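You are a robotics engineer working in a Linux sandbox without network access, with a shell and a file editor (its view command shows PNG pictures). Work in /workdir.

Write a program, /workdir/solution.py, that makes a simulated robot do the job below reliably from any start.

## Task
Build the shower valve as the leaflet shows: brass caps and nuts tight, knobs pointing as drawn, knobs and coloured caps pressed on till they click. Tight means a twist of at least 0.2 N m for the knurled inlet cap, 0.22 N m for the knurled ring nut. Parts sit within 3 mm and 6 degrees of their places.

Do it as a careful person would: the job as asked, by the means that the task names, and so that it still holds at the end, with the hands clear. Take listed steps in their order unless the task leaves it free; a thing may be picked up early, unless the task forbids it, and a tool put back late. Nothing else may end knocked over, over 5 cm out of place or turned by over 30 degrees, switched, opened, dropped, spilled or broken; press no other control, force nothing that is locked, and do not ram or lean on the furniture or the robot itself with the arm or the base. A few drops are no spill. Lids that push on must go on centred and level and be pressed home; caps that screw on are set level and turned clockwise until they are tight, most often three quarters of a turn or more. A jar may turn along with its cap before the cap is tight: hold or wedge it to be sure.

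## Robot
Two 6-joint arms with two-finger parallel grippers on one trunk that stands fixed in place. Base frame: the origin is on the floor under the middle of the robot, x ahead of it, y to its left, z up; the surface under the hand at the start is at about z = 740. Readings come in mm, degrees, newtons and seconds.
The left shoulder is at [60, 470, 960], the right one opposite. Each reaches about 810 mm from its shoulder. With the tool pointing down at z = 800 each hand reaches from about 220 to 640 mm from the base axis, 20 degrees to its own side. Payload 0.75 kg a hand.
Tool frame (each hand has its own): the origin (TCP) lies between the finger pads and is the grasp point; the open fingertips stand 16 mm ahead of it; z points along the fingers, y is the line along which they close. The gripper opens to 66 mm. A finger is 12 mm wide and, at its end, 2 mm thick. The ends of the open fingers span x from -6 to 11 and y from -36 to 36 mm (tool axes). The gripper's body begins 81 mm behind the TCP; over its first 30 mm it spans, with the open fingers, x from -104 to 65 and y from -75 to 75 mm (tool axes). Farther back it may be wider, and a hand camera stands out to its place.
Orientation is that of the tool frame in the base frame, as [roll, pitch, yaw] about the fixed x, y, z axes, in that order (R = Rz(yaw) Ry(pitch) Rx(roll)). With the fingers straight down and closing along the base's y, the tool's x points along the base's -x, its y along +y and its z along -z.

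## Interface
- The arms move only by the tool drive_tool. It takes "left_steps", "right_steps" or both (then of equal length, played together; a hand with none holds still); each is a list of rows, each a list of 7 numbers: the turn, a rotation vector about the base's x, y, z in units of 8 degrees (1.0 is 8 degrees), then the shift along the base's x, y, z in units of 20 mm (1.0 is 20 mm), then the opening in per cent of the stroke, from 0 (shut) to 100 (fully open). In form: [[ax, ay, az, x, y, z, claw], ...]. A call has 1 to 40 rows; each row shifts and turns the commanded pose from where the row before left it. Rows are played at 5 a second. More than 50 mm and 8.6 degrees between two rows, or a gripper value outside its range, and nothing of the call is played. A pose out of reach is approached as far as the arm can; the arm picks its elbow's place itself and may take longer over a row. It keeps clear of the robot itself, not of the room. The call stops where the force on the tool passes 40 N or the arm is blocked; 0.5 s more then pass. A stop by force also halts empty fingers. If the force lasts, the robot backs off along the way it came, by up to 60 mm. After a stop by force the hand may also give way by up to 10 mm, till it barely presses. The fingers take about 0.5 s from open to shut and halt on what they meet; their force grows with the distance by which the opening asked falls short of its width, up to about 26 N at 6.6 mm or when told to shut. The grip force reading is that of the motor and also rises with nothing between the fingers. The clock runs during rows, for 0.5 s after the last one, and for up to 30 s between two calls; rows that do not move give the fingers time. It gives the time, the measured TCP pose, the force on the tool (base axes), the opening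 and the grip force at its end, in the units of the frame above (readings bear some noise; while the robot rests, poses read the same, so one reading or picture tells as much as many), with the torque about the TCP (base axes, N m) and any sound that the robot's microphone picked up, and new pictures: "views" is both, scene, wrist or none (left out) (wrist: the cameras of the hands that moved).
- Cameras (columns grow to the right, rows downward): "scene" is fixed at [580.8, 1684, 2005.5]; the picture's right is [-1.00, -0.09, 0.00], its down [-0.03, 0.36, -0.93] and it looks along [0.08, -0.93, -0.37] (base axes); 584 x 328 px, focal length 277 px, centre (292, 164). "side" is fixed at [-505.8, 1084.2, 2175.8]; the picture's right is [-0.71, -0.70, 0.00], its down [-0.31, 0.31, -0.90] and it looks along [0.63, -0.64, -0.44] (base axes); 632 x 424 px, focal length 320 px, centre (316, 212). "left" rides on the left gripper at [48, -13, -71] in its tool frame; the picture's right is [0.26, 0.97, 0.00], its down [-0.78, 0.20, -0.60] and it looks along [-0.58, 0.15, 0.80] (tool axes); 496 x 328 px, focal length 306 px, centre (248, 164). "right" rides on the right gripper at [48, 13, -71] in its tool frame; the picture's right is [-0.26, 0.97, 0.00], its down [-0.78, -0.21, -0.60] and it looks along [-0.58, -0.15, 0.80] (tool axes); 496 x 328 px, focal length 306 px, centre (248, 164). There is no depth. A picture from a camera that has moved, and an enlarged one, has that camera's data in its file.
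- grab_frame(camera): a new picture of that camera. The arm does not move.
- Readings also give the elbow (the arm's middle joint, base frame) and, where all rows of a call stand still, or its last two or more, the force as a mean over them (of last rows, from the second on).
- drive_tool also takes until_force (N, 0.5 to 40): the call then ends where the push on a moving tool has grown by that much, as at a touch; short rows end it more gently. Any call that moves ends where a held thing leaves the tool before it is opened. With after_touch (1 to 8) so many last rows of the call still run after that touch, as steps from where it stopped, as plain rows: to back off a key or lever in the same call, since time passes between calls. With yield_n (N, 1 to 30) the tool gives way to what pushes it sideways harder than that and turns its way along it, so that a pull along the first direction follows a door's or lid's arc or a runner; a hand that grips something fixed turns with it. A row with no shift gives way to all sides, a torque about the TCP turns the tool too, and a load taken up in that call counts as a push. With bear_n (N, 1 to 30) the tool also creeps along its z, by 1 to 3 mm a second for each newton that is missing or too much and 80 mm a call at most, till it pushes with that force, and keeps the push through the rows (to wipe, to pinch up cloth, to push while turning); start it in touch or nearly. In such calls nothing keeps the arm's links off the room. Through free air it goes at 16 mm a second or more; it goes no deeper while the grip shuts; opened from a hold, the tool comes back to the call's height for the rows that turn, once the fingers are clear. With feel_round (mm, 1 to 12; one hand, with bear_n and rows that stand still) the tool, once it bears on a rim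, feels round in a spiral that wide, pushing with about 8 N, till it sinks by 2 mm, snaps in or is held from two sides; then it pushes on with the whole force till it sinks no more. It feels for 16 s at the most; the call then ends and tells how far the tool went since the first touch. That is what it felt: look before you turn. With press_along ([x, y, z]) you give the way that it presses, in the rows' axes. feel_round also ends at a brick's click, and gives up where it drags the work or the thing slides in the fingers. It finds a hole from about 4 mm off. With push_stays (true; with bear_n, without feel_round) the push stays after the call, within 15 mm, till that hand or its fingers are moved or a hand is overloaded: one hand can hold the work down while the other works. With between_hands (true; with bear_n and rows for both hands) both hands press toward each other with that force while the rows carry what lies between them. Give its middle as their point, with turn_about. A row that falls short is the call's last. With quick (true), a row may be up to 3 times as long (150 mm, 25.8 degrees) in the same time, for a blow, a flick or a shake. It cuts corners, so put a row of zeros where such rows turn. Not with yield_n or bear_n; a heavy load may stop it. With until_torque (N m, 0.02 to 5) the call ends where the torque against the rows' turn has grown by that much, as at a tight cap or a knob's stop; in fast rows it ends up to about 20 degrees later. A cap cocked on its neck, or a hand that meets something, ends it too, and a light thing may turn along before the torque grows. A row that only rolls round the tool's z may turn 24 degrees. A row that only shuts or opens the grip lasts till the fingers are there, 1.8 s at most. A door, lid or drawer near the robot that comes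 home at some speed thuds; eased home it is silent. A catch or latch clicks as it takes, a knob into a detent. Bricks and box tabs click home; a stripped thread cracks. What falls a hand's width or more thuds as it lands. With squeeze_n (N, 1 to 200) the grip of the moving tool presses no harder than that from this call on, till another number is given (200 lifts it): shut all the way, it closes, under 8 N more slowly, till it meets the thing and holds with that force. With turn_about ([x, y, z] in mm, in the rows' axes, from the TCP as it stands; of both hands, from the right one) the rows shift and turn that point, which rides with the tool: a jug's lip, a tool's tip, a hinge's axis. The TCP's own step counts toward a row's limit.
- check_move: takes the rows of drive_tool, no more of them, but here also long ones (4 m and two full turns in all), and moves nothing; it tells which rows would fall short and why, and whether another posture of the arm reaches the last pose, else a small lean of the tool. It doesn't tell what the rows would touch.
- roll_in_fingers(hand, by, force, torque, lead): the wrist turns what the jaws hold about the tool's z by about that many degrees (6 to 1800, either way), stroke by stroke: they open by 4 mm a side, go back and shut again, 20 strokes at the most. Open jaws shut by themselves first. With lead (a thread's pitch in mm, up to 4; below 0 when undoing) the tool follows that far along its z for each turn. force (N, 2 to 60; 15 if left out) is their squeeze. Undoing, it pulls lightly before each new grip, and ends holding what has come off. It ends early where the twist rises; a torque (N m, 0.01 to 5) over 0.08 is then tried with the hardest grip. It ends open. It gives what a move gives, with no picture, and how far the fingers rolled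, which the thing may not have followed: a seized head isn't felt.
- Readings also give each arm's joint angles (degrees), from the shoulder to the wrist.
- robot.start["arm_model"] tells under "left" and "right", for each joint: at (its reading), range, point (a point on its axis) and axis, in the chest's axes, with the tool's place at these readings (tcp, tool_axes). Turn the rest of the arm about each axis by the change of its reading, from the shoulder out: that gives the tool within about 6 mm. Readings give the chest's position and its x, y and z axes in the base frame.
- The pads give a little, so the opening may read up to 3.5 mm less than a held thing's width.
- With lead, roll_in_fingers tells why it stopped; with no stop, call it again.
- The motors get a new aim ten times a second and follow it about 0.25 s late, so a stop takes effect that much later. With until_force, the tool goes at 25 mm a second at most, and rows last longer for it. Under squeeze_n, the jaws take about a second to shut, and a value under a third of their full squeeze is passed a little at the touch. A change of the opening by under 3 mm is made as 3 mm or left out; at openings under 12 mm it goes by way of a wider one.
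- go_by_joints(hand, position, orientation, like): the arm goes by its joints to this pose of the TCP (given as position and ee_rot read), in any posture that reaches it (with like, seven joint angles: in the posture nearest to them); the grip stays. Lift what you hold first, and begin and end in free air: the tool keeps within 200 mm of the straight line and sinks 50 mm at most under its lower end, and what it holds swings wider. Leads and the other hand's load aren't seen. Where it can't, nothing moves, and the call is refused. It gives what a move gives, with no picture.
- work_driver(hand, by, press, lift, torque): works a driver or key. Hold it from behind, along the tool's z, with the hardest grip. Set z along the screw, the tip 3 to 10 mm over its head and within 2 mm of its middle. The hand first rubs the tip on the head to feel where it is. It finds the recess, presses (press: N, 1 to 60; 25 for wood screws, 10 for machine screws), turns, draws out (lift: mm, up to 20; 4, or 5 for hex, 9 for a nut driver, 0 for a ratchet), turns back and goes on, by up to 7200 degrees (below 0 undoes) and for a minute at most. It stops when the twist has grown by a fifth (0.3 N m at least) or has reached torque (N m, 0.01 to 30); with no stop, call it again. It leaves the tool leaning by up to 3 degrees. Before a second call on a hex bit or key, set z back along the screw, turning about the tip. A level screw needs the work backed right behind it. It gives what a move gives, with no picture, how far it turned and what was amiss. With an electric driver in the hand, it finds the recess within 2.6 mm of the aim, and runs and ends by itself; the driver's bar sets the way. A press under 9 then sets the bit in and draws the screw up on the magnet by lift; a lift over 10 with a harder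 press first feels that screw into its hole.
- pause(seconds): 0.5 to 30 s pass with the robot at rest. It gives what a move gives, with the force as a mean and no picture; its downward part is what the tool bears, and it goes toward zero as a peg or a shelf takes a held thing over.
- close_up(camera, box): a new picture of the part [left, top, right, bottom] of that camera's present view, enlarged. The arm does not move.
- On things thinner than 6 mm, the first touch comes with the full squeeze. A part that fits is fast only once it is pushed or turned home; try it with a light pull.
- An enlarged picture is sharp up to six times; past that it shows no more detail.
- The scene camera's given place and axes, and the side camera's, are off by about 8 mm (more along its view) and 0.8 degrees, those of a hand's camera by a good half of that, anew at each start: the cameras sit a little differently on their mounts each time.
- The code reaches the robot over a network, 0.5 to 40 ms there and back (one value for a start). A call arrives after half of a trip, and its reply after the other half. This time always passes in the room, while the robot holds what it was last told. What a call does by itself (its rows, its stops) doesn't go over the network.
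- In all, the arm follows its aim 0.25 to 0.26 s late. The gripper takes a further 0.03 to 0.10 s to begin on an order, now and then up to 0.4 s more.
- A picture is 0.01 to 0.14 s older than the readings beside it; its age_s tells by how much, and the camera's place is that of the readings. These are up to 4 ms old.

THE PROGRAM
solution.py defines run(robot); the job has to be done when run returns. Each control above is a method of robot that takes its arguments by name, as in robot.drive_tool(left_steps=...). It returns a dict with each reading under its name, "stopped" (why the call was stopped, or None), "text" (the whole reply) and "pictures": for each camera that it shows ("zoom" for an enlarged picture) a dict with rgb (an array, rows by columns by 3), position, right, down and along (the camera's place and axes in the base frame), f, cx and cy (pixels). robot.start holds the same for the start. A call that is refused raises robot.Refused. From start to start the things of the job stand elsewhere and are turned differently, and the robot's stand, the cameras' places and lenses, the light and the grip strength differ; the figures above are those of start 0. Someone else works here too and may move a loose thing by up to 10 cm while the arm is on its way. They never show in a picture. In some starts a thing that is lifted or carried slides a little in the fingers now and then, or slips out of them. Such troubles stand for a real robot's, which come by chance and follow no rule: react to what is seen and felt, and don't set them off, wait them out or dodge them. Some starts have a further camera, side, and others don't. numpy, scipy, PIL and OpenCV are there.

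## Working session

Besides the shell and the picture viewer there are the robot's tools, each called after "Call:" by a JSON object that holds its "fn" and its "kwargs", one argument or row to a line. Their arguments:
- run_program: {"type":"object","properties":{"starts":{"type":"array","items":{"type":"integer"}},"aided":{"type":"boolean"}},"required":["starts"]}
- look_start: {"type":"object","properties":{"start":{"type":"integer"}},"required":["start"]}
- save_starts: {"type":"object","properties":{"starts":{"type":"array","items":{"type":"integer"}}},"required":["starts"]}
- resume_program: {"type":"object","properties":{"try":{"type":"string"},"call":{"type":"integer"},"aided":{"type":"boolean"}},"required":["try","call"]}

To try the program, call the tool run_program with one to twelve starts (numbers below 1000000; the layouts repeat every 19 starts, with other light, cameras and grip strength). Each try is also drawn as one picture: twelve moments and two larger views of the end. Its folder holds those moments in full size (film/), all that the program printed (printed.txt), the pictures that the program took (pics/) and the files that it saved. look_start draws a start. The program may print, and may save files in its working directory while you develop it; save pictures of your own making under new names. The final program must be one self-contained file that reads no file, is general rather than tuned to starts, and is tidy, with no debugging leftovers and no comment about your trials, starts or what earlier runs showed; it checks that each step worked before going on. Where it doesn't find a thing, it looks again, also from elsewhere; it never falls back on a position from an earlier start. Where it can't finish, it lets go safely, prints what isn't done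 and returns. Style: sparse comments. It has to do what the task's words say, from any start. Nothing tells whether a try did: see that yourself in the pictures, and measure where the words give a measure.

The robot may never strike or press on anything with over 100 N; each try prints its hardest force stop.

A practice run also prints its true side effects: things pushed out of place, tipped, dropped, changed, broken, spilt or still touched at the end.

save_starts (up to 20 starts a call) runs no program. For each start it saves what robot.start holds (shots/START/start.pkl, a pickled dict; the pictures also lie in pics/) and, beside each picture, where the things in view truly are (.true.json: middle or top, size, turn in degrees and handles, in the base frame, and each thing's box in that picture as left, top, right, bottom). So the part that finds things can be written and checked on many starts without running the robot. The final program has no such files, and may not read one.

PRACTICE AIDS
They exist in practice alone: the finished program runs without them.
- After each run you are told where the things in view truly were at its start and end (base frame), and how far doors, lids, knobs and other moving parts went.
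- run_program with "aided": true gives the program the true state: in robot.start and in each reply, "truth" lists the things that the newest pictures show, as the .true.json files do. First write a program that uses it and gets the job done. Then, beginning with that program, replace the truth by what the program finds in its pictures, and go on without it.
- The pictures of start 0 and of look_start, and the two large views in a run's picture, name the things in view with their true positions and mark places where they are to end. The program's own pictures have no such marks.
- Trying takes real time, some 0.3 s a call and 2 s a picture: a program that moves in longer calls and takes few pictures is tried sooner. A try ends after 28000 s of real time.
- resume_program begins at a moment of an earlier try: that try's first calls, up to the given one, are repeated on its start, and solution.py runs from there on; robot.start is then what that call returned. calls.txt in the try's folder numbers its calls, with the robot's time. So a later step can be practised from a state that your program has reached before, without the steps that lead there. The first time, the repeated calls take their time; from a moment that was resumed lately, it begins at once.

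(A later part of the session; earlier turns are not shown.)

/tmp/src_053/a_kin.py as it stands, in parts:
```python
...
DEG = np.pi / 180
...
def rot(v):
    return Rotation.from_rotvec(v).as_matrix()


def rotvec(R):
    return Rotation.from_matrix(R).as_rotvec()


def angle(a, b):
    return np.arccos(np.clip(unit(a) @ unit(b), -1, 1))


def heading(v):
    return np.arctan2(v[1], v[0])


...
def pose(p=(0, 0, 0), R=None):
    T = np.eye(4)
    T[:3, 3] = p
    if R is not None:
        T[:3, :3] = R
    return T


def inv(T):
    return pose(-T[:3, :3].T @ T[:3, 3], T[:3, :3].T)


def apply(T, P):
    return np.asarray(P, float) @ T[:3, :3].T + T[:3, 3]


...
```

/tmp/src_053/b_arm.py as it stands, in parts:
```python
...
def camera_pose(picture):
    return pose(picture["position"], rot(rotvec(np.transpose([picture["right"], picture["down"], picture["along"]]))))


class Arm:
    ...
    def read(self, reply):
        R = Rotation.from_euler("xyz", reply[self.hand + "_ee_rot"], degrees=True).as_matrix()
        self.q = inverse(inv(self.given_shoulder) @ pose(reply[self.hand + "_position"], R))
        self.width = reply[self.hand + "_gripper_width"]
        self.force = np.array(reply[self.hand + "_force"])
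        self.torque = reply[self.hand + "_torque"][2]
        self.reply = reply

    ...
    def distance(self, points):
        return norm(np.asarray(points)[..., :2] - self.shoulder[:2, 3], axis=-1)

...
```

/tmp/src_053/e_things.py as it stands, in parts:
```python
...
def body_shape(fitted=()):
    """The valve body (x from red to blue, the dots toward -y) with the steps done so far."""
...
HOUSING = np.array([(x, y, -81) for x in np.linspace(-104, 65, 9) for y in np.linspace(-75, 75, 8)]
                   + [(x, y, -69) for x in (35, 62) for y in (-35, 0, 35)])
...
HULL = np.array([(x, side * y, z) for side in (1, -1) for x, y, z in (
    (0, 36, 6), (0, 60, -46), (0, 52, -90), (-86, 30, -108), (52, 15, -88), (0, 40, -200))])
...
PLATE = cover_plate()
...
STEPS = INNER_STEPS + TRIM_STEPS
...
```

```bash
cd /workdir/dev; cat load.py; cat src/b_arm.py src/ee_search.py; cat ../runs/053_start205/pics/1246_zoom.json
```

```text
import glob,os
os.environ.setdefault('OPENBLAS_NUM_THREADS','1')
for _f in sorted(glob.glob('/workdir/dev/src/*.py')): exec(compile(open(_f).read(),_f,'exec'))
np.set_printoptions(precision=2,suppress=True,linewidth=200)
K6=np.r_[1,1,1,[1/DEG]*3]

# ------------------------------------------------------------------ motion

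TIP = 16.0
TIPS = np.array([7.5, 0, TIP])
STROKE = 66.0
SAG = np.array([0, 1.36, 0.54, 0, 0.3, 0]) * DEG
STIFFNESS = np.array([43, 265, 227, 10, 37, 10.4]) * 1000
JITTER = np.array([0.05, 0.14, 0.13, 0.09, 0.11, 0.11]) * DEG


class Trouble(Exception):
    """A step did not work out; it may be tried again."""


def between(A, B, t):
    return nudge(A, t * gap(B, A))


def eased(n):
    """Fractions of a way for n full rows and two shorter ones at its end."""
    steps = np.r_[np.ones(n), 0.55, 0.2] if n > 1 else np.ones(1)
    return np.cumsum(steps) / steps.sum()


def camera_pose(picture):
    return pose(picture["position"], rot(rotvec(np.transpose([picture["right"], picture["down"], picture["along"]]))))


class Arm:
    """One arm. Poses are true ones: readings corrected by the measured joint offsets."""

    def __init__(self, robot, hand):
        self.robot, self.hand = robot, hand
        self.side = 1 if hand == "left" else -1
        start = robot.start
        self.shoulder = pose(np.add(start["chest position"], start["arm_model"][hand]["point"][1]))
        self.given_shoulder = self.shoulder
        self.offset = np.zeros(6)
        self.droop = np.zeros(6)
        self.friction = 1.0
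        self.claw = 100.0
        self.load = np.zeros(6)
        self.heard = ""
        self.cast = np.zeros(3)
        self.read(start)
        self.mount = inv(self.tool()) @ camera_pose(start["pictures"][hand])
        self.given_mount = self.mount
        self.aim = self.q - SAG * leverage(self.q)

    def read(self, reply):
        R = Rotation.from_euler("xyz", reply[self.hand + "_ee_rot"], degrees=True).as_matrix()
        self.q = inverse(inv(self.given_shoulder) @ pose(reply[self.hand + "_position"], R))
        self.width = reply[self.hand + "_gripper_width"]
        self.force = np.array(reply[self.hand + "_force"])
        self.torque = reply[self.hand + "_torque"][2]
        self.reply = reply

    def tool(self, q=None):
        q = self.q if q is None else q
        return self.shoulder @ forward(q + self.offset + self.droop * leverage(q))

    def joints(self, T):
        q = inverse(inv(self.shoulder) @ T) - self.offset
        return q - self.droop * leverage(q)

    def margin(self, T):
        """How far the pose lies inside the joints' ranges; below zero it is out of reach."""
        q = self.joints(T)
        return min((q - LOW).min(), (HIGH - q).min())

    def band(self, q):
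        """How far a joint's aim has to lead before friction lets it move."""
        return np.array([0.16, self.friction * (0.57 + 0.64 * leverage(q)[1]), 0.22, 0.1, 0.2, 0.13]) * DEG

    def lead(self):
        return self.aim - self.load + SAG * leverage(self.q) - self.q

    def drive(self, path, hold=0, loads=None, touching=False, sliding=True, **options):
        """Plays one row for each set of joint angles, with sag, friction and loads made up for."""
        start, at, aim, rows = self.q, self.q, self.aim, []
        lead = np.clip(self.lead(), -self.band(at), self.band(at))
        for q, self.load in zip(path, loads or [np.zeros(6)] * len(path)):
            moves = np.abs(q - at) > 0.03 * DEG
            lead = np.where(moves, np.sign(q - at) * self.band(q), lead) * sliding
            at = np.where(moves, q, at)
            goal = at + lead - SAG * leverage(at) + self.load
            d = gap(forward(goal), forward(aim))
            n = int(max(norm(d[:3]) / 49, norm(d[3:]) / ((25 if options.get("quick") else 8.5) * DEG))) + 1
            rows += [[*d[3:] / n / (8 * DEG), *d[:3] / n / 20, self.claw]] * n
            aim = goal
        rows += [[0.0] * 6 + [self.claw]] * hold
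        for i in range(0, len(rows), 40):
            steps = [[float(v) for v in row] for row in rows[i:i + 40]]
            self.read(self.robot.drive_tool(**{self.hand + "_steps": steps}, **options))
            self.heard += str(self.reply.get("heard", ""))
            if self.reply["stopped"]:
                break
        self.aim = aim
        if self.reply["stopped"]:
            self.lose_aim()
            if "left the tool" in self.reply["stopped"]:
                raise Trouble("a part slipped out of the fingers")
        elif len(path) and not touching:
            miss = at - self.q
            self.aim = aim - miss * (1 if max(abs(at - start)) > 8 * DEG or max(abs(miss)) > DEG else 0.5)
        return self.reply

    def lose_aim(self):
        """After a stop, or a move that the robot steered itself, the aim is about where the arm is."""
        self.load = np.zeros(6)
        self.aim = self.q - SAG * leverage(self.q)

    def line(self, T, step=12.0, **options):
        here = self.tool()
        d = gap(T, here)
        n = int(max(norm(d[:3]) / step, norm(d[3:]) / (6 * DEG))) + 1
        return self.drive([self.joints(between(here, T, t)) for t in eased(n)], **options)

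    def bend(self, force, point=10 * Z):
        """How far the joints give when a point of the tool exerts this force."""
        here = apply(self.tool(), point)
        J = np.array([apply(self.tool(self.q + d), point) - here for d in np.eye(6) * 1e-4]) * 1e4
        return J @ force / STIFFNESS

    def push(self, T, force, step=3.0, **options):
        """Moves toward a pose while bearing on what is in the way with a force."""
        here, load = self.tool(), self.bend(-force * Z)
        shares = eased(int(norm(gap(T, here)[:3]) / step) + 1)
        return self.drive([self.joints(between(here, T, t)) for t in shares], touching=True,
                          loads=[self.load + t * (load - self.load) for t in shares], **options)

    def drag(self, T, friction=11, lift=7):
        """Slides a heavy thing over the table, taking some of its weight; in a turn it twists between the pads."""
        here = self.tool()
        d = gap(T, here)
        way = norm([*d[:2], 70 * d[5]])
        load = self.bend(np.r_[friction * d[:2] / way, lift]) * (0.08, 1, 1, 0.08, 1, 0)
        T = nudge(T, np.r_[np.zeros(5), 70 * d[5] / way * 17 * DEG])
        shares = eased(int(max(norm(d[:2]) / 9, norm(gap(T, here)[3:]) / (5 * DEG))) + 2)
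        self.drive([self.q] + [self.joints(between(here, T, t)) for t in shares], touching=True,
                   loads=[self.bend(lift * Z)] + [load] * len(shares))

    def settle(self, T, within=0.7, tries=5):
        """Closes in on a pose, moving only those joints that are worth their jitter."""
        weight = np.array([1, 1, 0.45, 45, 45, 25])
        for _ in range(tries):
            here = self.tool()
            error = weight * gap(T, here)
            if norm(error) < within:
                break
            J = np.array([weight * gap(self.tool(self.q + d), here) for d in np.eye(6) * 1e-4]).T * 1e4
            best = (np.inf, None)
            for mask in range(1, 64):
                use = [j for j in range(6) if mask >> j & 1]
                step = np.zeros(6)
                step[use] = np.linalg.lstsq(J[:, use], error, rcond=None)[0]
                cost = norm(J @ step - error) ** 2 + norm(J[:, use] * JITTER[use]) ** 2
                best = min(best, (cost, step), key=lambda b: b[0])
            self.drive([self.q + best[1]])
        return norm(weight * gap(T, self.tool()))

    def grip(self, width, squeeze=200):
        self.claw = float(np.clip(100 * width / STROKE, 0, 100))
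        self.drive([], hold=1, touching=True, squeeze_n=squeeze)
        return self.width

    def relax(self):
        self.drive([self.q], touching=True, sliding=False)

    def twist(self, turn, force=0, pace=8 * DEG, **options):
        """Rolls the last joint alone, clockwise as seen from above; gives how far it went."""
        start, n = self.q, int(abs(turn) / pace) + 1
        self.drive([start + np.eye(6)[5] * turn * (i + 1) / n for i in range(n)], touching=True, sliding=False,
                   loads=[self.bend(-force * Z)] * n, **options)
        return self.q[5] - start[5]

    def steady_torque(self):
        """The torque about the tool's axis once a thread has stopped creeping."""
        return np.mean([self.drive([], hold=rows, touching=True)[self.hand + "_torque"][2] for rows in (1, 1, 1)])

    def route(self, T, floor):
        """Poses that lead up to the floor height, over by the joints, and down to a pose."""
        here = self.tool()
        ends = [raised(P, max(0, floor - P[2, 3])) for P in (here, T)]
        a, b = (np.clip(self.joints(P), LOW, HIGH) for P in ends)
        over = [self.tool(a + t * (b - a)) for t in np.linspace(0, 1, 30)]
        over = [raised(P, max(0, floor - P[2, 3])) for P in over]
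        up = [between(here, ends[0], t) for t in np.linspace(0, 1, 6)]
        down = [between(ends[1], T, t) for t in np.linspace(0, 1, 6)]
        return np.array(up + over + down)

    def travel(self, T, floor=0):
        poses = self.route(T, floor)
        qs = np.clip([self.joints(P) for P in poses], LOW, HIGH)
        steps = np.array([gap(B, A) for A, B in zip(poses, poses[1:])])
        pace = np.where((np.arange(len(steps)) < 5) | (np.arange(len(steps)) > 35), 20, 42)
        cost = np.maximum(norm(steps[:, :3], axis=1) / pace, norm(steps[:, 3:], axis=1) / (7.8 * DEG))
        cost = np.r_[0, np.cumsum(cost + 1e-9)]
        at = eased(int(cost[-1] + 0.3) + 1) * cost[-1]
        self.drive(np.transpose([np.interp(at, cost, q) for q in qs.T]))
        if self.reply["stopped"]:
            raise Trouble(f"the {self.hand} arm was stopped on its way: {self.reply['stopped']}")

    def plumb(self, point, roll=None):
        """The pose with the fingers straight down at a point and the last joint at this angle."""
        q = self.joints(pose(point, rot(self.outward(point) * Z) @ DOWN))
        return pose(point, rot(self.outward(point) * Z) @ DOWN) @ spun((self.q[5] if roll is None else roll) - q[5])

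    def touching(self, point):
        """The pose with the fingertips' edge on a point, leaning little more than the reach asks for."""
        for lean in range(5, 36, 5):
            R = rot(self.outward(point) * Z) @ rot(-lean * DEG * Y) @ DOWN
            if self.distance(point - (HAND + TIP) * R[:, 2]) < 565:
                break
        return pose(point - R @ TIPS, R)

    def distance(self, points):
        return norm(np.asarray(points)[..., :2] - self.shoulder[:2, 3], axis=-1)

    def outward(self, point):
        return heading(point - self.shoulder[:3, 3])

    def picture(self, point=None, span=None):
        """A new view; with a point, an enlarged one of about span mm round it."""
        if point is None:
            return self.view(self.robot.grab_frame(camera=self.hand), self.hand)
        lens = self.robot.start["pictures"][self.hand]
        P = apply(inv(self.tool() @ self.mount), point)
        size = SIZE * np.clip(lens["f"] * span / P[2] / SIZE[1], 0.2, 1)
        corner = np.clip((lens["cx"], lens["cy"]) + lens["f"] * P[:2] / P[2] - size / 2, 0, SIZE - size)
        box = [float(v) for v in (*corner, *(corner + size))]
        return self.view(self.robot.close_up(camera=self.hand, box=box), "zoom")

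    def view(self, reply, name):
        picture = reply["pictures"][name]
        self.q = inverse(inv(self.given_shoulder) @ camera_pose(picture) @ inv(self.given_mount))
        return View(picture, self)

    def viewpoint(self, point, distance, turn=0, pitch=0, roll=0, floor=890):
        """A reachable pose that shows the point just ahead of the fingers, near the given angles."""
        sight = apply(self.mount, distance * unit(np.array([0, -0.2, 1])))
        options = [(abs(a) + 1.5 * abs(b) + 1.5 * abs(c), turn + a, pitch + b, roll + c)
                   for a in range(-120, 121, 20) for b in (0, -10, 10, 20, 30, 45) for c in (0, -15, 15, -30, 30)]
        for _, a, b, c in sorted(options):
            R = rot((self.outward(point) + a * DEG) * Z) @ rot(-b * DEG * Y) @ rot(c * DEG * X) @ DOWN
            T = pose(point - R @ sight, R)
            T = raised(T, max(0, floor - T[2, 3]))
            if max(abs(b), abs(c)) <= 35 and self.margin(T) > 3 * DEG:
                return T
        raise Trouble(f"the {self.hand} camera can't get a view of {np.round(point)}")

    def park(self):
        self.travel(self.shoulder @ pose((260, 0, 20), DOWN), 930)

# --------------------------------------------------------------- searching

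RESTING = (0, 22, 50, 90, 180)
ANYHOW = (0, 20, 42, 65, 90, 115, 150, 180)


def best_views(views, point, radius, n):
    """The views that show a place best."""
    rim = ring(*point, radius, 8)[:, :3]
    worth = [view.shows(view.project(rim)).mean() ** 4 * view.f / norm(view.pose()[:3, 3] - point) ** 2
             * (apply(inv(view.pose()), point)[2] > 50) for view in views]
    return [views[i] for i in np.argsort(worth)[::-1][:n] if worth[i] > 0.04 * max(worth)]


def material_maps(views, box, body):
    """For some heights and each material, a map from above of how far all views agree that it is there."""
    places, layers = grid(box, 3), []
    for z in (TABLE + 1, BOARD + 4, BOARD + 14, BOARD + 24, BOARD + 33):
        P = np.c_[places, np.full(len(places), z)]
        total, count = 0, 0
        for view in views:
            local = apply(inv(view.pose()), P)
            u = np.clip(view.pixels(local), 0, SIZE - 1).astype(int)
            shown = (view.clear()[u[:, 1], u[:, 0]] > 0) & (local[:, 2] > 50)
            shown[shown] = ~body.shape.hidden(apply(inv(body.T), P[shown]), apply(inv(body.T), view.pose()[:3, 3]), -2)
            weight = shown * (300 / norm(local, axis=1)) ** 2
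            total, count = total + weight * (view.colours()[:, u[:, 1], u[:, 0]] + 100.0) / 200, count + weight
        layers.append((total / np.maximum(count, 1)) ** 2)
    return places, np.float32(layers).reshape(len(layers), CHROME + 1, -1, len(np.unique(places[:, 0])))


def morph(image, *operations):
    """Opens and closes a map with discs of these sizes in mm."""
    image = np.pad(image, 30, "edge")
    for operation, size in operations:
        disc = cv2.getStructuringElement(cv2.MORPH_ELLIPSE, (size // 6 * 2 + 1,) * 2)
        image = cv2.morphologyEx(image, operation, disc)
    return image[30:-30, 30:-30]


def open_table(places, maps, boards, body):
    """Where on the map there is bare table or a board, or only a small thing on them."""
    wood, P = maps[0, WOOD], np.c_[places, np.full(len(places), TABLE + 4)]
    ground = (wood > 0.3).ravel()
    for board in boards:
        ground |= board.shape.distance(apply(inv(board.T), P)) < 0
    ground = morph(np.uint8(ground.reshape(wood.shape)), (cv2.MORPH_OPEN, 12), (cv2.MORPH_CLOSE, 80))
    return ground * (body.shape.distance(apply(inv(body.T), P)) > 2).reshape(wood.shape)


def peaks(places, scores, least, apart, n):
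    found = []
    for i in np.argsort(-scores):
        if scores[i] < least or len(found) == n:
            break
        if all(norm(places[i] - places[j]) > apart for j in found):
            found.append(i)
    return found


def blobs(material, reach, places, maps, table):
    """Where a small patch of some material shows."""
    layers = maps[:, material] + maps[:, GREEN] * (material == WHITE)
    layers = [m - morph(m, (cv2.MORPH_CLOSE, 20), (cv2.MORPH_OPEN, 54 if material == WHITE else 66)) for m in layers]
    spots = np.max([cv2.GaussianBlur(m, (0, 0), 0.2 * reach) for m in layers], axis=0)
    spots = spots * table * cv2.GaussianBlur(np.float32(table), (0, 0), 5) ** 2
    tops = spots >= cv2.dilate(spots, np.ones((5, 5), np.uint8))
    return places[peaks(places, (spots * tops).ravel(), 0.1, max(reach, 14), 12)]


def outlines(kind, views, box, places, table):
    """Where the outline of a shiny part shows: poses, best first."""
    found = []
    for x, y in grid((box[0] + 45, box[1] + 30, box[2] + 45, box[3] + 30), 90):
        seen = best_views(views, np.array([x, y, BOARD + 20]), 50, 4)
        yaws, z = (np.arange(0, 180, 6) * DEG, BOARD + 7) if kind is PLATE else ([0], BOARD - 1)
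        if seen:
            found.append(sweep(kind.shape, seen, (x - 45, x + 44, y - 45, y + 44),
                               7 if kind is PLATE else 3, yaws, z, 5 if kind is PLATE else 3))
    poses, scores = (np.concatenate(column) for column in zip(*found))
    i, j = np.clip((poses[:, :2, 3] - places[0]) / 3, 0, np.array(table.shape[::-1]) - 1).astype(int).T
    return poses[peaks(poses[:, :2, 3], scores * table[j, i], 1, 25, 3 if kind is PLATE else 8)]


def likelihood(kind, T):
    """Parts mostly stand upright, and seldom on their heads."""
    return 0.85 if T[2, 2] < -0.3 and kind is not SLEEVE else 0.9 + 0.1 * abs(T[2, 2])


def recognise(kind, views, near, floor, tilts, others=(), guesses=3):
    """The best pose of a part that rests about where a pose has its origin."""
    if kind is PLATE:
        T = hunt(kind.shape, views, near, variances((5, 5, 3), (2, 2, 3)), np.geomspace(4, 0.6, 12))[0]
        return max((T, T @ spun(np.pi)), key=lambda U: evidence(kind, views, U)[0])
    shape, place, rough = kind.plain, near[:3, 3], []
    shifts = np.c_[np.random.default_rng(0).normal(size=(90, 3)) * (5, 5, 2.5), np.zeros((90, 3))]
    for R in attitudes([tilt for tilt in tilts if tilt <= 90 or kind is not SLEEVE]):
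        T = pose(np.r_[place[:2], 0] - R @ kind.heart, R)
        wide = 2 if kind is SLEEVE and R[2, 2] < 0.99 else 1
        poses = nudged(raised(T, floor - lowest(shape, T)), wide * shifts, np.zeros(3))
        scores = merit([Sight(shape, view, poses[0], 70, others) for view in views], poses, 2.5)
        rough.append((scores.max() * likelihood(kind, T), poses[scores.argmax()]))
    rough.sort(key=lambda r: -r[0])
    if rough[0][0] < 0:
        return rough[0][1]
    picks = []
    for _, T in rough:
        if len(picks) < guesses and all(angle(T[:3, 2], U[:3, 2]) > 28 * DEG for U in picks):
            picks.append(T)
    picks = [hunt(shape, views, T, variances(2.5, 10), np.geomspace(2.5, 0.6, 9), others, 110)[0] for T in picks]
    T = max(picks, key=lambda T: evidence(kind, views, T, others, shape)[0])
    return best_spin(kind.shape, views, T) if kind.keyed else T


def evidence(kind, views, T, others=(), shape=None):
    """The merit of a loose part's pose, and its share of the most that it could be."""
    sights = [Sight(shape or kind.loose, view, T, 400, others) for view in views]
    score = merit(sights, T[None], 0.6)[0] * likelihood(kind, T)
    return score, score / np.mean([sight.area * (kind is not SLEEVE) + 5 * sight.length + 1 for sight in sights])


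def find_key(kind, views, T, others, known=0):
    """Turns a cartridge about its axis till its key covers the red in the views; also gives the red area.

    known: the weight of the present turn, as such an area."""
    key = Shape(boxes=kind.shape.boxes, lines=kind.shape.lines, spacing=0.4)

    def red_area(U):
        total = 0
        for view in views:
            eye = view.pose()[:3, 3]
            P, _, areas = key.skin(apply(inv(U), eye))
            P = apply(U, P)
            for shape, V in [(kind.plain, U), *others]:
                areas = areas * ~shape.hidden(apply(inv(V), P), apply(inv(V), eye), 0.02)
            total += areas @ sample(view.redness(), view.project(P)[None])[0]
        return total

    if not known:
        T = max((T @ spun(a * DEG) for a in range(0, 360, 6)), key=red_area)
    spins = np.arange(-12, 12.1, 0.5) * DEG
    areas = np.array([red_area(T @ spun(a)) for a in spins])
    area = areas.max()
    if area < 3:
        return T, 0
    return T @ spun(np.average(spins, weights=np.maximum(areas - 0.75 * area, 0)) * area / (area + known)), area


def face_up(views, T):
    """Whether the cover plate shows one of its coloured dots."""
    return any(sample(np.float32(view.colours()[colour]), view.project(apply(T, [[(x, y, z)]]))) > 0
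               for x, y, z, *_, colour in PLATE.shape.tubes for view in views)


def examine(kind, views, near, floor, others):
    """A loose part's exact pose from close views, and the share of the evidence that it has."""
    T = recognise(kind, views, near if kind is PLATE else near @ pose(kind.heart), floor, ANYHOW, others, 4)
    T = align(kind.shape, views, T, (1, 0.7, 0.5), T, variances(2, 3), others)[0]
    if kind is SLEEVE and T[2, 2] < 0:
        T = T @ pose(2 * kind.shape.middle, DOWN)
    share = evidence(kind, views, T, others)[1]
    if T[2, 2] > 0.85:
        U = flat(T @ pose(kind.height * Z)) @ pose(-kind.height * Z)
        U = locate(kind.shape, views, U, variances(1.5, (0.05, 0.05, 2)), others, 1.5)[0]
        level = evidence(kind, views, U, others)[1]
        if level > share - 0.035:
            return U, level
    return T, share


def overlap(a, b):
    """How deep two parts reach into each other."""
    return -min(p.shape.distance(apply(inv(p.T) @ q.T, np.vstack([q.shape.points[::5], q.shape.middle]))).min()
                for p, q in ((a, b), (b, a)))


def choose(guesses, kinds):
    """Shares the places out among the wanted kinds so that the sum of the merits is greatest."""
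    groups = []
    for score, part in sorted(guesses, key=lambda g: -g[0]):
        group = next((g for g in groups if overlap(part, g[0][1]) > 5), None)
        if group is None:
            groups.append(group := [])
        group.append((score, part))
    if not groups:
        return []
    best = [[next((g for g in group if g[1].kind is kind), (0, None)) for group in groups] for kind in kinds]
    pairs = zip(*linear_sum_assignment([[-score for score, _ in row] for row in best]))
    chosen = sorted((best[i][j] for i, j in pairs if best[i][j][1]), key=lambda g: -g[0])
    for i, (_, part) in enumerate(chosen):
        if any(overlap(part, other) > 5 for _, other in chosen[:i]):
            return choose([g for g in guesses if g[1] is not part], kinds)
    return [part for _, part in chosen]
{"position": [323.0, -118.0, 807.3], "right": [0.9521, -0.2871, 0.1057], "down": [-0.1846, -0.2634, 0.9469], "along": [-0.2441, -0.9209, -0.3037], "f": 817.1, "cx": 268.7, "cy": 333.9, "age_s": 0.02}
```

```bash
cd /workdir/dev; cat src/c_view.py src/d_shape.py
```

```text
# ---------------------------------------------------------------- pictures

BRASS, WHITE, GREY, SLATE, DARK, RED, BLUE, GREEN, MAT, WOOD, CHROME = range(11)
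SIZE = np.array([496, 328])


def soft(x):
    return 0.5 + 0.5 * np.tanh(x)


def sample(image, u):
    u = np.clip(u - 0.5, -9, 999).astype(np.float32)
    return cv2.remap(image, u, None, cv2.INTER_LINEAR, borderMode=cv2.BORDER_REPLICATE)


def finger_edges(width):
    """The outline of both fingers in the tool frame, as pairs of points."""
    edges = np.array([[(-1.3, 0, 16), (-16.1, 4.1, -24)], [(-1.3, 0, 16), (8.3, 0, 16)],
                      [(8.3, 2.4, 16), (16.45, 19.5, -24)]]) + width / 2 * Y
    return np.array([edges, edges * (1, -1, 1)])


class View:
    """A picture of a hand camera, with the maps that models are scored on."""

    def __init__(self, picture, arm):
        self.rgb, self.f = picture["rgb"], picture["f"]
        self.centre = np.array([picture["cx"], picture["cy"]], float)
        self.arm, self.q, self.width = arm, arm.q.copy(), arm.width
        self.cache, self.fix = {}, np.eye(4)

    def pose(self):
        return self.fix @ self.arm.tool(self.q) @ self.arm.mount

    def pixels(self, P):
        return self.centre + self.f * P[..., :2] / np.maximum(P[..., 2:], 5)

    def project(self, P):
        return self.pixels(apply(inv(self.pose()), P))

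    def cached(self, key, make):
        if key not in self.cache:
            self.cache[key] = make()
        return self.cache[key]

    def clear(self):
        """1 where neither a finger nor the picture's border is in the way."""
        def make():
            mask = np.zeros(SIZE[::-1], np.uint8)
            mask[2:-2, 2:-2] = 1
            for edges, side in zip(finger_edges(self.width), (1, -1)):
                far = edges[:, 0] + 1.45 * (edges[:, 1] - edges[:, 0])
                P = np.vstack([edges[:, 0], far, far[0] + 70 * side * Y, edges[2, 1] + 45 * side * Y])
                hull = cv2.convexHull(self.pixels(apply(inv(self.arm.mount), P)).astype(np.int32))
                cv2.fillConvexPoly(mask, hull, 0)
                cv2.polylines(mask, [hull], True, 0, int(self.f / 60) + 3)
            return mask
        return self.cached("clear", make)

    def shows(self, u):
        return sample(self.clear(), np.atleast_2d(u)[None])[0] > 0

    def lab(self):
        def make():
            lab = cv2.cvtColor(self.rgb.astype(np.float32) / 255, cv2.COLOR_RGB2Lab)
            return cv2.GaussianBlur(lab, (0, 0), 0.8)
        return self.cached("lab", make)

    def tones(self):
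        """Redness, blueness and lightness, as logarithms."""
        red, green, blue = np.log(cv2.GaussianBlur(self.rgb.astype(np.float32), (0, 0), 0.7) + 8).transpose(2, 0, 1)
        return np.dstack([red - green, blue - green, green])

    def cast(self):
        """How far the camera's colours are off, from a view of a green board on the wooden table."""
        tones = self.tones()[::2, ::2].reshape(-1, 3) - (-0.09, -0.21, 4.8)
        steps = np.arange(-0.61, 0.8, 0.02)
        counts = cv2.GaussianBlur(np.histogram2d(tones[:, 0], tones[:, 1], (steps, steps))[0], (0, 0), 1.5)
        both = counts[15:46, 15:46] * counts[33:64, 6:37]
        mat = 0.02 * (np.array(np.unravel_index(both.argmax(), both.shape)) - 15)
        return np.median(tones[norm(tones[:, :2] - mat, axis=1) < 0.08], axis=0)

    def colours(self):
        """For each material, how much each pixel speaks for it (up to 100) or against it."""
        def make():
            a, b, light = np.float32(self.tones() - self.arm.cast).transpose(2, 0, 1)
            lit = soft((light - 4.15) * 6)
            red, blue = soft((a - 0.62) * 8) * soft((b + 0.35) * 8), soft((b - 0.17) * 10)
            green = soft((-a - 0.13) * 20) * soft((-a - b - 0.47) * 12) * lit
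            neutral = soft((b + 0.23) * 14) * soft((a + 0.03) * 20) * (1 - red) * (1 - blue)
            slate = soft((a + b + 0.18) * 14) * soft((b + 0.29) * 15) * soft((4.8 - light) * 6) * (1 - red) * (1 - blue)
            brass = soft((-b - 0.62) * 8)
            glare = soft((light + self.arm.cast[2] - 5.42) * 15)
            mat = soft((0.05 - a) * 15) * soft((b + 0.45) * 10) * (1 - blue) * (1 - green) * lit
            wood = soft((a - b - 0.42) * 15)
            white = np.maximum(np.maximum(neutral, 0.45 * mat) * lit, soft((light - 5.2) * 12) * soft((b + 0.25) * 14))
            likes = [np.maximum(brass, 0.6 * glare), white, np.maximum(neutral, 0.6 * glare), slate,
                     (1 - lit) * (1 - brass) * (1 - red) * (1 - blue), red, blue, green, mat, wood, 0 * a + 0.5]
            return np.int8((np.array(likes) * 200 - 100) * self.clear())
        return self.cached("colours", make)

    def redness(self):
        """Above zero where a pixel is red or pink."""
        def make():
            a, b, _ = np.float32(self.tones() - self.arm.cast).transpose(2, 0, 1)
            return np.clip((a + 1.5 * np.minimum(b + 0.22, 0) - 0.3) / 0.35, -0.5, 1) * self.clear()
        return self.cached("redness", make)

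    def ridges(self, blur):
        """Thin edges spread by a blur, with their direction as two harmonics."""
        def thin():
            gx, gy = cv2.Sobel(self.lab(), -1, 1, 0) / 8, cv2.Sobel(self.lab(), -1, 0, 1) / 8
            xx, xy, yy = (gx * gx).sum(2), (gx * gy).sum(2), (gy * gy).sum(2)
            a = np.arctan2(2 * xy, xx - yy)
            m = np.sqrt(0.5 * (xx + yy + np.hypot(xx - yy, 2 * xy)))
            v, u = np.indices(m.shape, dtype=np.float32)
            c, s = np.cos(a / 2), np.sin(a / 2)
            crest = (m >= cv2.remap(m, u + c, v + s, 1)) & (m >= cv2.remap(m, u - c, v - s, 1))
            e = crest * np.clip((m - 0.8) / 2.5, 0, 1) * self.clear()
            return np.dstack([e * np.cos(a), e * np.sin(a), e * np.cos(2 * a), e * np.sin(2 * a)])

        def make():
            m = cv2.GaussianBlur(self.cached("thin", thin), (0, 0), blur) * (2.8 * blur)
            return m / np.maximum(1, norm(m[..., 2:], axis=2, keepdims=True))
        return self.cached(blur, make)

    def snap(self, P, along, reach):
        """The picture's edges next to model points: places, normals and weights."""
        u = self.pixels(P)
        t = unit(self.pixels(P + 0.01 * along) - u)
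        n = t[:, ::-1] * (1, -1)
        s = np.arange(-reach - 1.5, reach + 1.51, 0.5)
        across = u[:, None] + n[:, None] * s[:, None]
        strip = sum(sample(self.lab(), across + k * t[:, None]) for k in (-1.5, 0, 1.5)) / 3
        g, s = norm(strip[:, 4:] - strip[:, :-4], axis=2), s[3:-3]
        crest = (g[:, 1:-1] >= g[:, 2:]) & (g[:, 1:-1] >= g[:, :-2])
        merit = np.minimum(g[:, 1:-1], 20) * crest * np.exp(-0.5 * (s / (0.6 * reach)) ** 2)
        i, k = np.arange(len(u)), merit.argmax(1)
        a, b, c = g[i, k], g[i, k + 1], g[i, k + 2]
        shift = s[k] + np.clip(0.25 * (a - c) / np.minimum(a - 2 * b + c, -1e-6), -0.3, 0.3)
        weight = np.clip((b - 2) / 6, 0, 1) * (merit.max(1) > 0) * self.shows(u)
        return shift, n, weight

# ------------------------------------------------------------------ models


def ring(x, y, z, r, n):
    a = (np.arange(n) + 0.5) * 2 * np.pi / n
    return np.c_[x + r * np.cos(a), y + r * np.sin(a), np.full(n, z), -np.sin(a), np.cos(a), 0 * a]


def stroke(a, b, spacing):
    a, b = np.array(a, float), np.array(b, float)
    n = int(norm(b - a) / spacing) + 1
    return np.c_[a + np.outer((np.arange(n) + 0.5) / n, b - a), np.tile(unit(b - a), (n, 1))]


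def frame(x, y, z):
    c = [(-x, -y, z), (x, -y, z), (x, y, z), (-x, y, z)]
    return list(zip(c, c[1:] + c[:1]))


def spread(n):
    """n points spread evenly over the unit square."""
    return (np.arange(n) + 0.5) / n, (np.arange(n) * 0.618034 + 0.3) % 1


class Shape:
    """Upright tubes (x, y, z0, z1, inner, outer radius, material), boxes and extra edges."""

    stands_out = None

    def __init__(self, tubes=(), boxes=(), lines=(), bevel=0.3, spacing=1.6):
        self.tubes, self.boxes, self.lines = list(tubes), list(boxes), list(lines)
        self.bevel, self.spacing = bevel, spacing
        edges = [stroke(a, b, spacing) for a, b in self.lines]
        faces = []
        for x, y, z0, z1, ri, ro, material in self.tubes:
            b = min(bevel, (z1 - z0) / 3)
            for r, side in ((ro, 1), (ri, -1))[:2 if ri else 1]:
                for z in (z1 - b, z0 + b)[:2 if z1 - z0 > 1 else 1]:
                    edges.append(ring(x, y, z, r - side * b, int(6.28 * r / spacing) + 4))
                s, t = spread(int(6.28 * r * (z1 - z0) / spacing ** 2 / 2) + 1)
                n = np.c_[np.cos(6.283 * t), np.sin(6.283 * t), 0 * t]
                faces.append((r * n + (x, y, z0) + np.outer(s * (z1 - z0), Z), side * n, material))
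            s, t = spread(int(3.14 * (ro * ro - ri * ri) / spacing ** 2 / 2) + 1)
            r = np.sqrt(ri * ri + s * (ro * ro - ri * ri))
            for z, side in ((z1, 1), (z0, -1)):
                faces.append((np.c_[x + r * np.cos(6.283 * t), y + r * np.sin(6.283 * t), z + 0 * t],
                              side * Z, material))
        for lo, hi, material in self.boxes:
            size = np.subtract(hi, lo)
            for k in range(3):
                s, t = spread(int(size[k - 1] * size[k - 2] / spacing ** 2 / 2) + 1)
                for side in (0, 1):
                    P = np.roll(np.c_[side + 0 * s, s, t], k, axis=1) * size + lo
                    faces.append((P, np.eye(3)[k] * (2 * side - 1), material))
        self.edges = np.vstack(edges)
        self.points = np.vstack([P for P, _, _ in faces])
        self.normals = np.vstack([np.broadcast_to(n, P.shape) for P, n, _ in faces])
        self.materials = np.concatenate([np.full(len(P), m) for P, _, m in faces])
        self.low, self.high = self.points.min(0), self.points.max(0)
        self.middle = (self.low[2] + self.high[2]) / 2 * Z
        self.radius = norm(self.points - self.middle, axis=1).max()

    def hidden(self, P, eye, skin):
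        D = eye - P
        D = np.where(np.abs(D) < 1e-6, 1e-6, D)
        out = np.zeros(len(P), bool)
        dd = D[:, 0] ** 2 + D[:, 1] ** 2
        for x, y, z0, z1, ri, ro, _ in self.tubes:
            ta, tb = (z0 + skin - P[:, 2]) / D[:, 2], (z1 - skin - P[:, 2]) / D[:, 2]
            ta, tb = np.maximum(np.minimum(ta, tb), 0), np.minimum(np.maximum(ta, tb), 1)
            u, v = P[:, 0] - x, P[:, 1] - y
            oo, od = u * u + v * v, u * D[:, 0] + v * D[:, 1]
            near, first, last = (oo + t * (2 * od + t * dd) for t in (np.clip(-od / dd, ta, tb), ta, tb))
            wall = np.maximum(first, last) > (ri + skin) ** 2 if ri else True
            out |= (tb > ta) & (near < (ro - skin) ** 2) & wall & (z1 - z0 > 2 * skin)
        for lo, hi, _ in self.boxes:
            ta, tb = (np.add(lo, skin) - P) / D, (np.subtract(hi, skin) - P) / D
            out |= np.minimum(np.maximum(ta, tb).min(1), 1) > np.maximum(np.minimum(ta, tb).max(1), 0)
        return out

    def distance(self, P):
        """From points to the shape, with its tubes taken as solid."""
        sides = [np.stack([np.hypot(P[..., 0] - x, P[..., 1] - y) - r, np.maximum(z0 - P[..., 2], P[..., 2] - z1)], -1)
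                 for x, y, z0, z1, _, r, _ in self.tubes]
        sides += [np.maximum(lo - P, P - hi) for lo, hi, _ in self.boxes]
        return np.min([norm(np.maximum(d, 0), axis=-1) + np.minimum(d.max(-1), 0) for d in sides], axis=0)

    def outline(self, eye):
        """Edge points and their directions, as seen from an eye in the shape's frame."""
        edges = [self.edges]
        for x, y, z0, z1, _, r, _ in self.tubes:
            d = eye[:2] - (x, y)
            if z1 - z0 > 2 and norm(d) > r:
                for a in heading(d) + np.arccos(r / norm(d)) * np.array([-1, 1]):
                    u, v = x + r * np.cos(a), y + r * np.sin(a)
                    step = self.spacing * norm(eye - (x, y, z0)) / norm(d)
                    edges.append(stroke((u, v, z0), (u, v, z1), step))
        edges = np.vstack(edges)
        return edges[~self.hidden(edges[:, :3], eye, self.bevel + 0.15)]

    def skin(self, eye):
        """Visible surface points, their materials and the areas that they stand for."""
        facing = (unit(eye - self.points) * self.normals).sum(1)
        i = np.flatnonzero(facing > 0.05)
        i = i[~self.hidden(self.points[i] + 0.06 * self.normals[i], eye, 0.02)]
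        return self.points[i], self.materials[i], facing[i] * 2 * self.spacing ** 2


def thinned(weights, n):
    """Indices of n points drawn evenly by weight."""
    total = np.cumsum(weights)
    return np.searchsorted(total, (np.arange(n) + 0.5) / n * total[-1])


class Sight:
    """What a view should show of a shape near a pose; scores many such poses at once."""

    def __init__(self, shape, view, T, n=120, others=()):
        self.view, self.camera = view, inv(view.pose())
        eye = view.pose()[:3, 3]
        edges = shape.outline(apply(inv(T), eye))
        points, materials, areas = shape.skin(apply(inv(T), eye))
        areas = areas * np.where(np.isin(materials, (RED, BLUE, GREEN)) & (shape.materials[0] != materials), 4, 1)
        for other, U in others:
            local = inv(U) @ T
            edges = edges[~other.hidden(apply(local, edges[:, :3]), apply(inv(U), eye), -0.3)]
            areas = areas * ~other.hidden(apply(local, points), apply(inv(U), eye), -0.3)
        self.all_edges = edges
        self.area = min(areas.sum(), 12 * len(edges) * shape.spacing)
        i = thinned(areas + 1e-9, n)
        self.points, self.materials = np.float32(points[i]), materials[i]
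        self.scale = view.f / norm(eye - apply(T, shape.middle))
        self.stands_out = shape.stands_out
        weights = np.ones(len(edges))
        if self.stands_out is not None:
            across = swing(Z, apply(inv(T), eye) - shape.middle)
            ways = ring(0, 0, 0, 1, 20)[:, :3] @ across.T
            reach = ((shape.edges[:, :3] - shape.middle) @ ways.T).max(0) + 3.5
            self.points = np.float32(np.vstack([self.points, shape.middle + ways * reach[:, None]]))
            self.materials = np.r_[self.materials, np.full(20, self.stands_out)]
            cells = np.floor(edges[:, :3] @ across[:, :2] / (1.3 * shape.spacing)) @ (1, 1000)
            _, cell, crowd = np.unique(cells, return_inverse=True, return_counts=True)
            weights = 1.3 / crowd[cell]
        self.length = weights.sum() * shape.spacing
        self.edges = np.float32(edges[thinned(weights, n)] if len(edges) else shape.edges)

    def score(self, poses, blur):
        """Agreement of colours and of edges, each from -1 to 1; the blur is in mm."""
        view = self.view
        M = np.float32(self.camera @ poses)
        R, t = M[:, :3, :3].transpose(0, 2, 1), M[:, None, :3, 3]
        u = np.clip(view.pixels(self.points @ R + t), 0, SIZE - 1).astype(int)
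        likes = view.colours()[self.materials, u[..., 1], u[..., 0]] / 100
        if self.stands_out is None:
            colour = likes.mean(1)
        else:
            colour = likes[:, :-20].mean(1) - np.maximum(likes[:, -20:], 0).mean(1)
        P, along = self.edges[:, :3] @ R + t, self.edges[:, 3:] @ R
        tx, ty = (along[..., k] * P[..., 2] - P[..., k] * along[..., 2] for k in (0, 1))
        size = tx * tx + ty * ty + 1e-9
        c, s = (ty * ty - tx * tx) / size, -2 * tx * ty / size
        u = view.pixels(P)
        m = sample(view.ridges(int(2 ** np.clip(np.round(np.log2(blur * self.scale)), 0, 3))), u)
        edge = 0.6 * (m[..., 0] * c + m[..., 1] * s) + 0.4 * (m[..., 2] * (c * c - s * s) + m[..., 3] * 2 * c * s)
        return colour, (edge * ((u > 0) & (u < SIZE)).all(2)).mean(1)


def merit(sights, poses, blur):
    """Evidence for each pose, as an area in square millimetres a view."""
    total = 0
    for sight in sights:
        colour, edge = sight.score(poses, blur)
        total = total + colour * sight.area + edge * sight.length * 5
    return total / len(sights)


def nudged(T, d, pivot):
    R = rot(d[:, 3:])
    poses = np.tile(np.eye(4), (len(d), 1, 1))
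    poses[:, :3, :3] = R @ T[:3, :3]
    poses[:, :3, 3] = pivot + d[:, :3] + R @ (T[:3, 3] - pivot)
    return poses


def hunt(shape, views, T, cover, blurs, others=(), n=160):
    """Cross-entropy search round a pose; cover is the covariance of the search."""
    rng = np.random.default_rng(0)
    leash, gone = np.linalg.inv(cover + 1e-10 * np.eye(6)), np.zeros(6)
    for i, blur in enumerate(blurs):
        if i % 3 == 0:
            sights = [Sight(shape, view, T, others=others) for view in views]
        d = rng.normal(size=(n, 6)) @ np.linalg.cholesky(cover + 1e-10 * np.eye(6)).T
        d[0] = 0
        pivot = apply(T, shape.middle)
        scores = merit(sights, nudged(T, d, pivot), blur)
        astray = np.maximum((((gone + d) @ leash) * (gone + d)).sum(1) - 16, 0)
        best = d[np.argsort(astray * 0.01 * sights[0].area - scores)[:n // 10]]
        gone = gone + best.mean(0)
        cover = 0.25 * cover + 0.75 * best.T @ best / len(best)
        T = nudged(T, best.mean(0)[None], pivot)[0]
    return T, scores.max()


def edge_terms(view, edges, T, reach):
    """Normal equations for a nudge of T that lays model edges on the picture's."""
    camera = view.pose()
    M = inv(camera) @ T
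    P = apply(M, edges[:, :3])
    keep = view.shows(view.pixels(P)) if len(P) else []
    if sum(keep) < 6:
        return np.zeros((6, 6)), np.zeros(6), 0, 0
    P, edges = P[keep], edges[keep]
    reach = float(np.clip(reach * view.f / np.median(P[:, 2]), 1.5, 14))
    shift, n, weight = view.snap(P, edges[:, 3:] @ M[:3, :3].T, reach)
    g = (np.c_[n, -(n * P[:, :2]).sum(1) / P[:, 2]] * view.f / P[:, 2:]) @ camera[:3, :3].T
    A = np.c_[g, np.cross(edges[:, :3] @ T[:3, :3].T, g)]
    sigma = max(0.55, reach / 3)
    weight = weight / (1 + (shift / sigma) ** 2) ** 1.5
    W = weight / sigma ** 2 / 4
    return A.T @ (A * W[:, None]), A.T @ (W * shift), weight.sum(), len(P)


def align(shape, views, T, reaches, prior, cover, others=()):
    """Fits the edges; gives the pose, its information and the share of edges that were met."""
    belief = np.linalg.inv(cover)
    for i, reach in enumerate(reaches):
        if i % 3 == 0:
            outlines = [Sight(shape, view, T, 1, others).all_edges for view in views]
        H, g, met, count = map(sum, zip(*(edge_terms(v, e, T, reach) for v, e in zip(views, outlines))))
        T = nudge(T, np.linalg.solve(H + belief, g + belief @ gap(prior, T)))
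    return T, H, met / max(count, 12)


def locate(shape, views, T, cover, others=(), reach=2.5):
    """Searches round a pose and then fits the edges; gives the pose and the share of edges met."""
    rough, _ = hunt(shape, views, T, cover, np.geomspace(reach, 0.4, 9), others, 150)
    fits = [align(shape, views, U, (1, 0.8, 0.6, 0.5, 0.4), T, cover, others) for U in (rough, T)]
    return max(fits, key=lambda fit: fit[2])[::2]


def variances(mm, degrees):
    return np.diag(np.r_[np.ones(3) * mm, np.ones(3) * degrees * DEG] ** 2)


def grid(box, step):
    x, y = np.meshgrid(np.arange(box[0], box[1] + 1, step), np.arange(box[2], box[3] + 1, step))
    return np.c_[x.ravel(), y.ravel()]


def sweep(shape, views, box, step, yaws, z, blur, n=90):
    """Scores an upright shape all over a box (x0, x1, y0, y1): the poses and their merits."""
    places = grid(box, step)
    poses, scores = [], []
    for yaw in yaws:
        T = pose((*places.mean(0), z), rot(yaw * Z))
        poses.append(np.tile(T, (len(places), 1, 1)))
        poses[-1][:, :2, 3] = places
        scores.append(merit([Sight(shape, view, T, n) for view in views], poses[-1], blur))
    return np.concatenate(poses), np.concatenate(scores)


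def attitudes(tilts):
    """Turns that tilt an upright thing by these angles, toward all sides."""
    turns = []
    for tilt in np.array(tilts) * DEG:
        n = int(14 * np.sin(tilt)) + 1
        turns += [rot(tilt * np.array([np.cos(a), np.sin(a), 0])) for a in np.arange(n) * 2 * np.pi / n]
    return turns


def lowest(shape, T):
    return (shape.points @ T[2, :3]).min() + T[2, 3]


def best_spin(shape, views, T):
    """Turns a keyed thing about its axis to where its key, button or lever shows."""
    for spins, blur in ((np.arange(0, 360, 20), 1.3), ([0], 0.6)):
        options = np.array([[T @ spun((a + b) * DEG) for b in np.linspace(-8, 8, 5) * blur / 1.3] for a in spins])
        scores = [merit([Sight(shape, view, poses[2], 900) for view in views], poses, blur) for poses in options]
        T = options.reshape(-1, 4, 4)[np.argmax(scores)]
    return T
```

```bash
cd /workdir/dev; cat > t_hit.py <<'E'
exec(open('load.py').read())
import json
j=json.load(open('/workdir/runs/053_start205/pics/1246_zoom.json'))
C=camera_pose(j)
M=pose((48,13,-71),rot(rotvec(np.transpose([[-0.26,0.97,0],[-0.78,-0.21,-0.6],[-0.58,-0.15,0.8]]))))
T=C@inv(M)
print(T, angle(T[:3,2],-Z)/DEG)
a,b=np.array([415,-99.]),np.array([349,-63.])
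B=pose((*(a+b)/2,740),rot(heading(b-a)*Z))
sh=body_shape(STEPS[:15]); pl=PLATE.shape
for name,P in dict(housing=HOUSING,back=np.array([(x,y,-111) for x in np.linspace(-104,65,9) for y in np.linspace(-75,75,8)]),hull=HULL).items():
  for d in (0,15,30):
    U=T@pose(d*Z)
    Q=apply(inv(B)@U,P)
    print(name,d,sh.distance(Q).min().round(1),pl.distance(Q-48.1*Z).min().round(1),P[sh.distance(Q).argmin()],Q[sh.distance(Q).argmin()])
E
python t_hit.py; python - <<'E'
import cv2,numpy as np,glob
r='/workdir/runs/053_start205/'
ims=[cv2.imread(glob.glob(r+f'pics/{n}_*.png')[0]) for n in (1238,1273,1246)]
cv2.imwrite('/tmp/m.png',np.hstack(ims))
E
```

```text
[[   0.04    1.     -0.09  301.99]
 [   0.81   -0.08   -0.58 -197.01]
 [  -0.58   -0.05   -0.81  778.5 ]
 [   0.      0.      0.      1.  ]] 35.922818763335556
housing 0 6.5 6.5 [ 65.  75. -81.] [-14.52  17.75  62.45]
housing 15 -2.0 -2.0 [ 65.  75. -81.] [-17.53  26.02  50.3 ]
housing 30 9.2 10.8 [ 65.  75. -81.] [-20.55  34.29  38.15]
back 0 -0.3 30.7 [  65.     32.14 -111.  ] [30.65 18.54 88.82]
back 15 5.4 18.6 [  65.   75. -111.] [-11.51   9.48  74.6 ]
back 30 6.5 6.5 [  65.   75. -111.] [-14.52  17.75  62.45]
hull 0 24.9 28.7 [ 52  15 -88] [37.08 47.64 78.63]
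hull 15 27.9 27.9 [ 52  15 -88] [34.07 55.9  66.48]
hull 30 27.3 34.2 [ 52  15 -88] [31.06 64.17 54.34]
```

View /tmp/m.png

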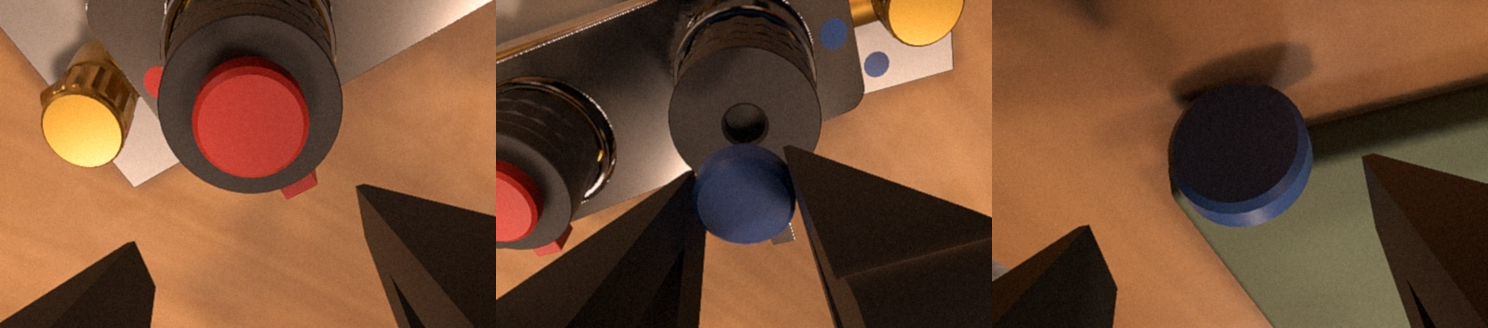

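```bash
cd /workdir/dev; cat > probe_plate.py <<'E'
import numpy as np
def run(robot):
    r = robot.grab_frame(camera="scene")
    print("t", r["t"], "right", r["right_position"], r["right_ee_rot"], r["right_force"])
    for th in r["truth"]:
        if any(w in str(th.get("name", "")) for w in ("plate", "body")):
            print({k: v for k, v in th.items() if k != "box"})
    robot.close_up(camera="left", box=[100, 0, 400, 200])
E
cp probe_plate.py ../solution.py
```

```text
(no output)
```

Call:
{"fn": "resume_program", "kwargs": {
  "try": "053_start205",
  "call": 1190,
  "aided": true
}}

```text
start 205: the program crashed; ended at 1579 s after 1 calls; force stops 0; side effects: sv flow tip is still touched; picture: runs/054_start205/film.png
truly, at the start (base frame, mm): shower valve body middle [497.0, -20.0, 770.0], turned -108.0 degrees; check valve insert middle [429.0, 349.0, 760.0], turned -68.0 degrees; chrome sleeve middle [461.0, -222.0, 768.0], turned 163.0 degrees; check valve insert middle [289.0, 380.0, 760.0], turned -124.0 degrees; chrome sleeve middle [441.0, -415.0, 770.0], turned -141.0 degrees; thermostat cartridge middle [320.0, 166.0, 780.0], turned 46.0 degrees; flow cartridge middle [522.0, 191.0, 780.0], turned -31.0 degrees; stop ring middle [553.0, 263.0, 753.0], turned 133.0 degrees; cover plate middle [522.0, -358.0, 760.0], turned -90.0 degrees; knurled inlet cap middle [384.0, 187.0, 760.0], turned 83.0 degrees; knurled inlet cap middle [349.0, 256.0, 760.0], turned -2.0 degrees; knurled ring nut middle [419.0, 403.0, 753.0], turned -139.0 degrees; knurled ring nut middle [442.0, 249.0, 756.0], turned 120.0 degrees; temperature knob middle [393.0, -226.0, 763.0], turned -12.0 degrees; lever knob middle [343.0, -357.0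, 764.0], turned -90.0 degrees; index cap middle [408.0, -326.0, 755.0], turned 78.0 degrees
truly, at the end (base frame, mm): shower valve body middle [379.0, -86.0, 770.0], turned 151.0 degrees; check valve insert middle [470.0, -133.0, 778.0], turned 151.0 degrees; chrome sleeve middle [348.0, -64.0, 797.0], turned 179.0 degrees; flow cartridge middle [348.0, -64.0, 807.0], turned 150.0 degrees; stop ring middle [414.0, -100.0, 823.0], turned 77.0 degrees; cover plate middle [380.0, -83.0, 792.0], turned 151.0 degrees; knurled inlet cap middle [292.0, -32.0, 782.0], turned 17.0 degrees; knurled ring nut middle [348.0, -64.0, 800.0], turned 162.0 degrees; knurled ring nut middle [414.0, -101.0, 800.0], turned 69.0 degrees; temperature knob middle [415.0, -99.0, 837.0], turned 151.0 degrees; lever knob middle [353.0, -55.0, 837.0], turned 151.0 degrees; index cap middle [414.0, -101.0, 853.0], turned 101.0 degrees; index cap middle [313.0, -221.0, 750.0], turned 179.0 degrees; valve trim board middle [432.0, -358.0, 748.0], turned -90.0 degrees; valve parts board middle [424.0, 268.0, 744.0], turned -87.0 degrees; green plug middle [624.0, 307.0, 754.0], turned -90.0 degrees
Traceback (most recent call last):
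  File "solution.py", line 4, in run
    print("t", r["t"], "right", r["right_position"], r["right_ee_rot"], r["right_force"])
               ~^^^^^
KeyError: 't'
```

```bash
cd /workdir/dev; cat > probe_plate.py <<'E'
def run(robot):
    s = robot.start
    print(s.get("right_position"), s.get("right_ee_rot"), s.get("right_force"), s.get("stopped"))
    robot.close_up(camera="left", box=[100, 20, 400, 220])
E
cp probe_plate.py ../solution.py
```

```text
(no output)
```

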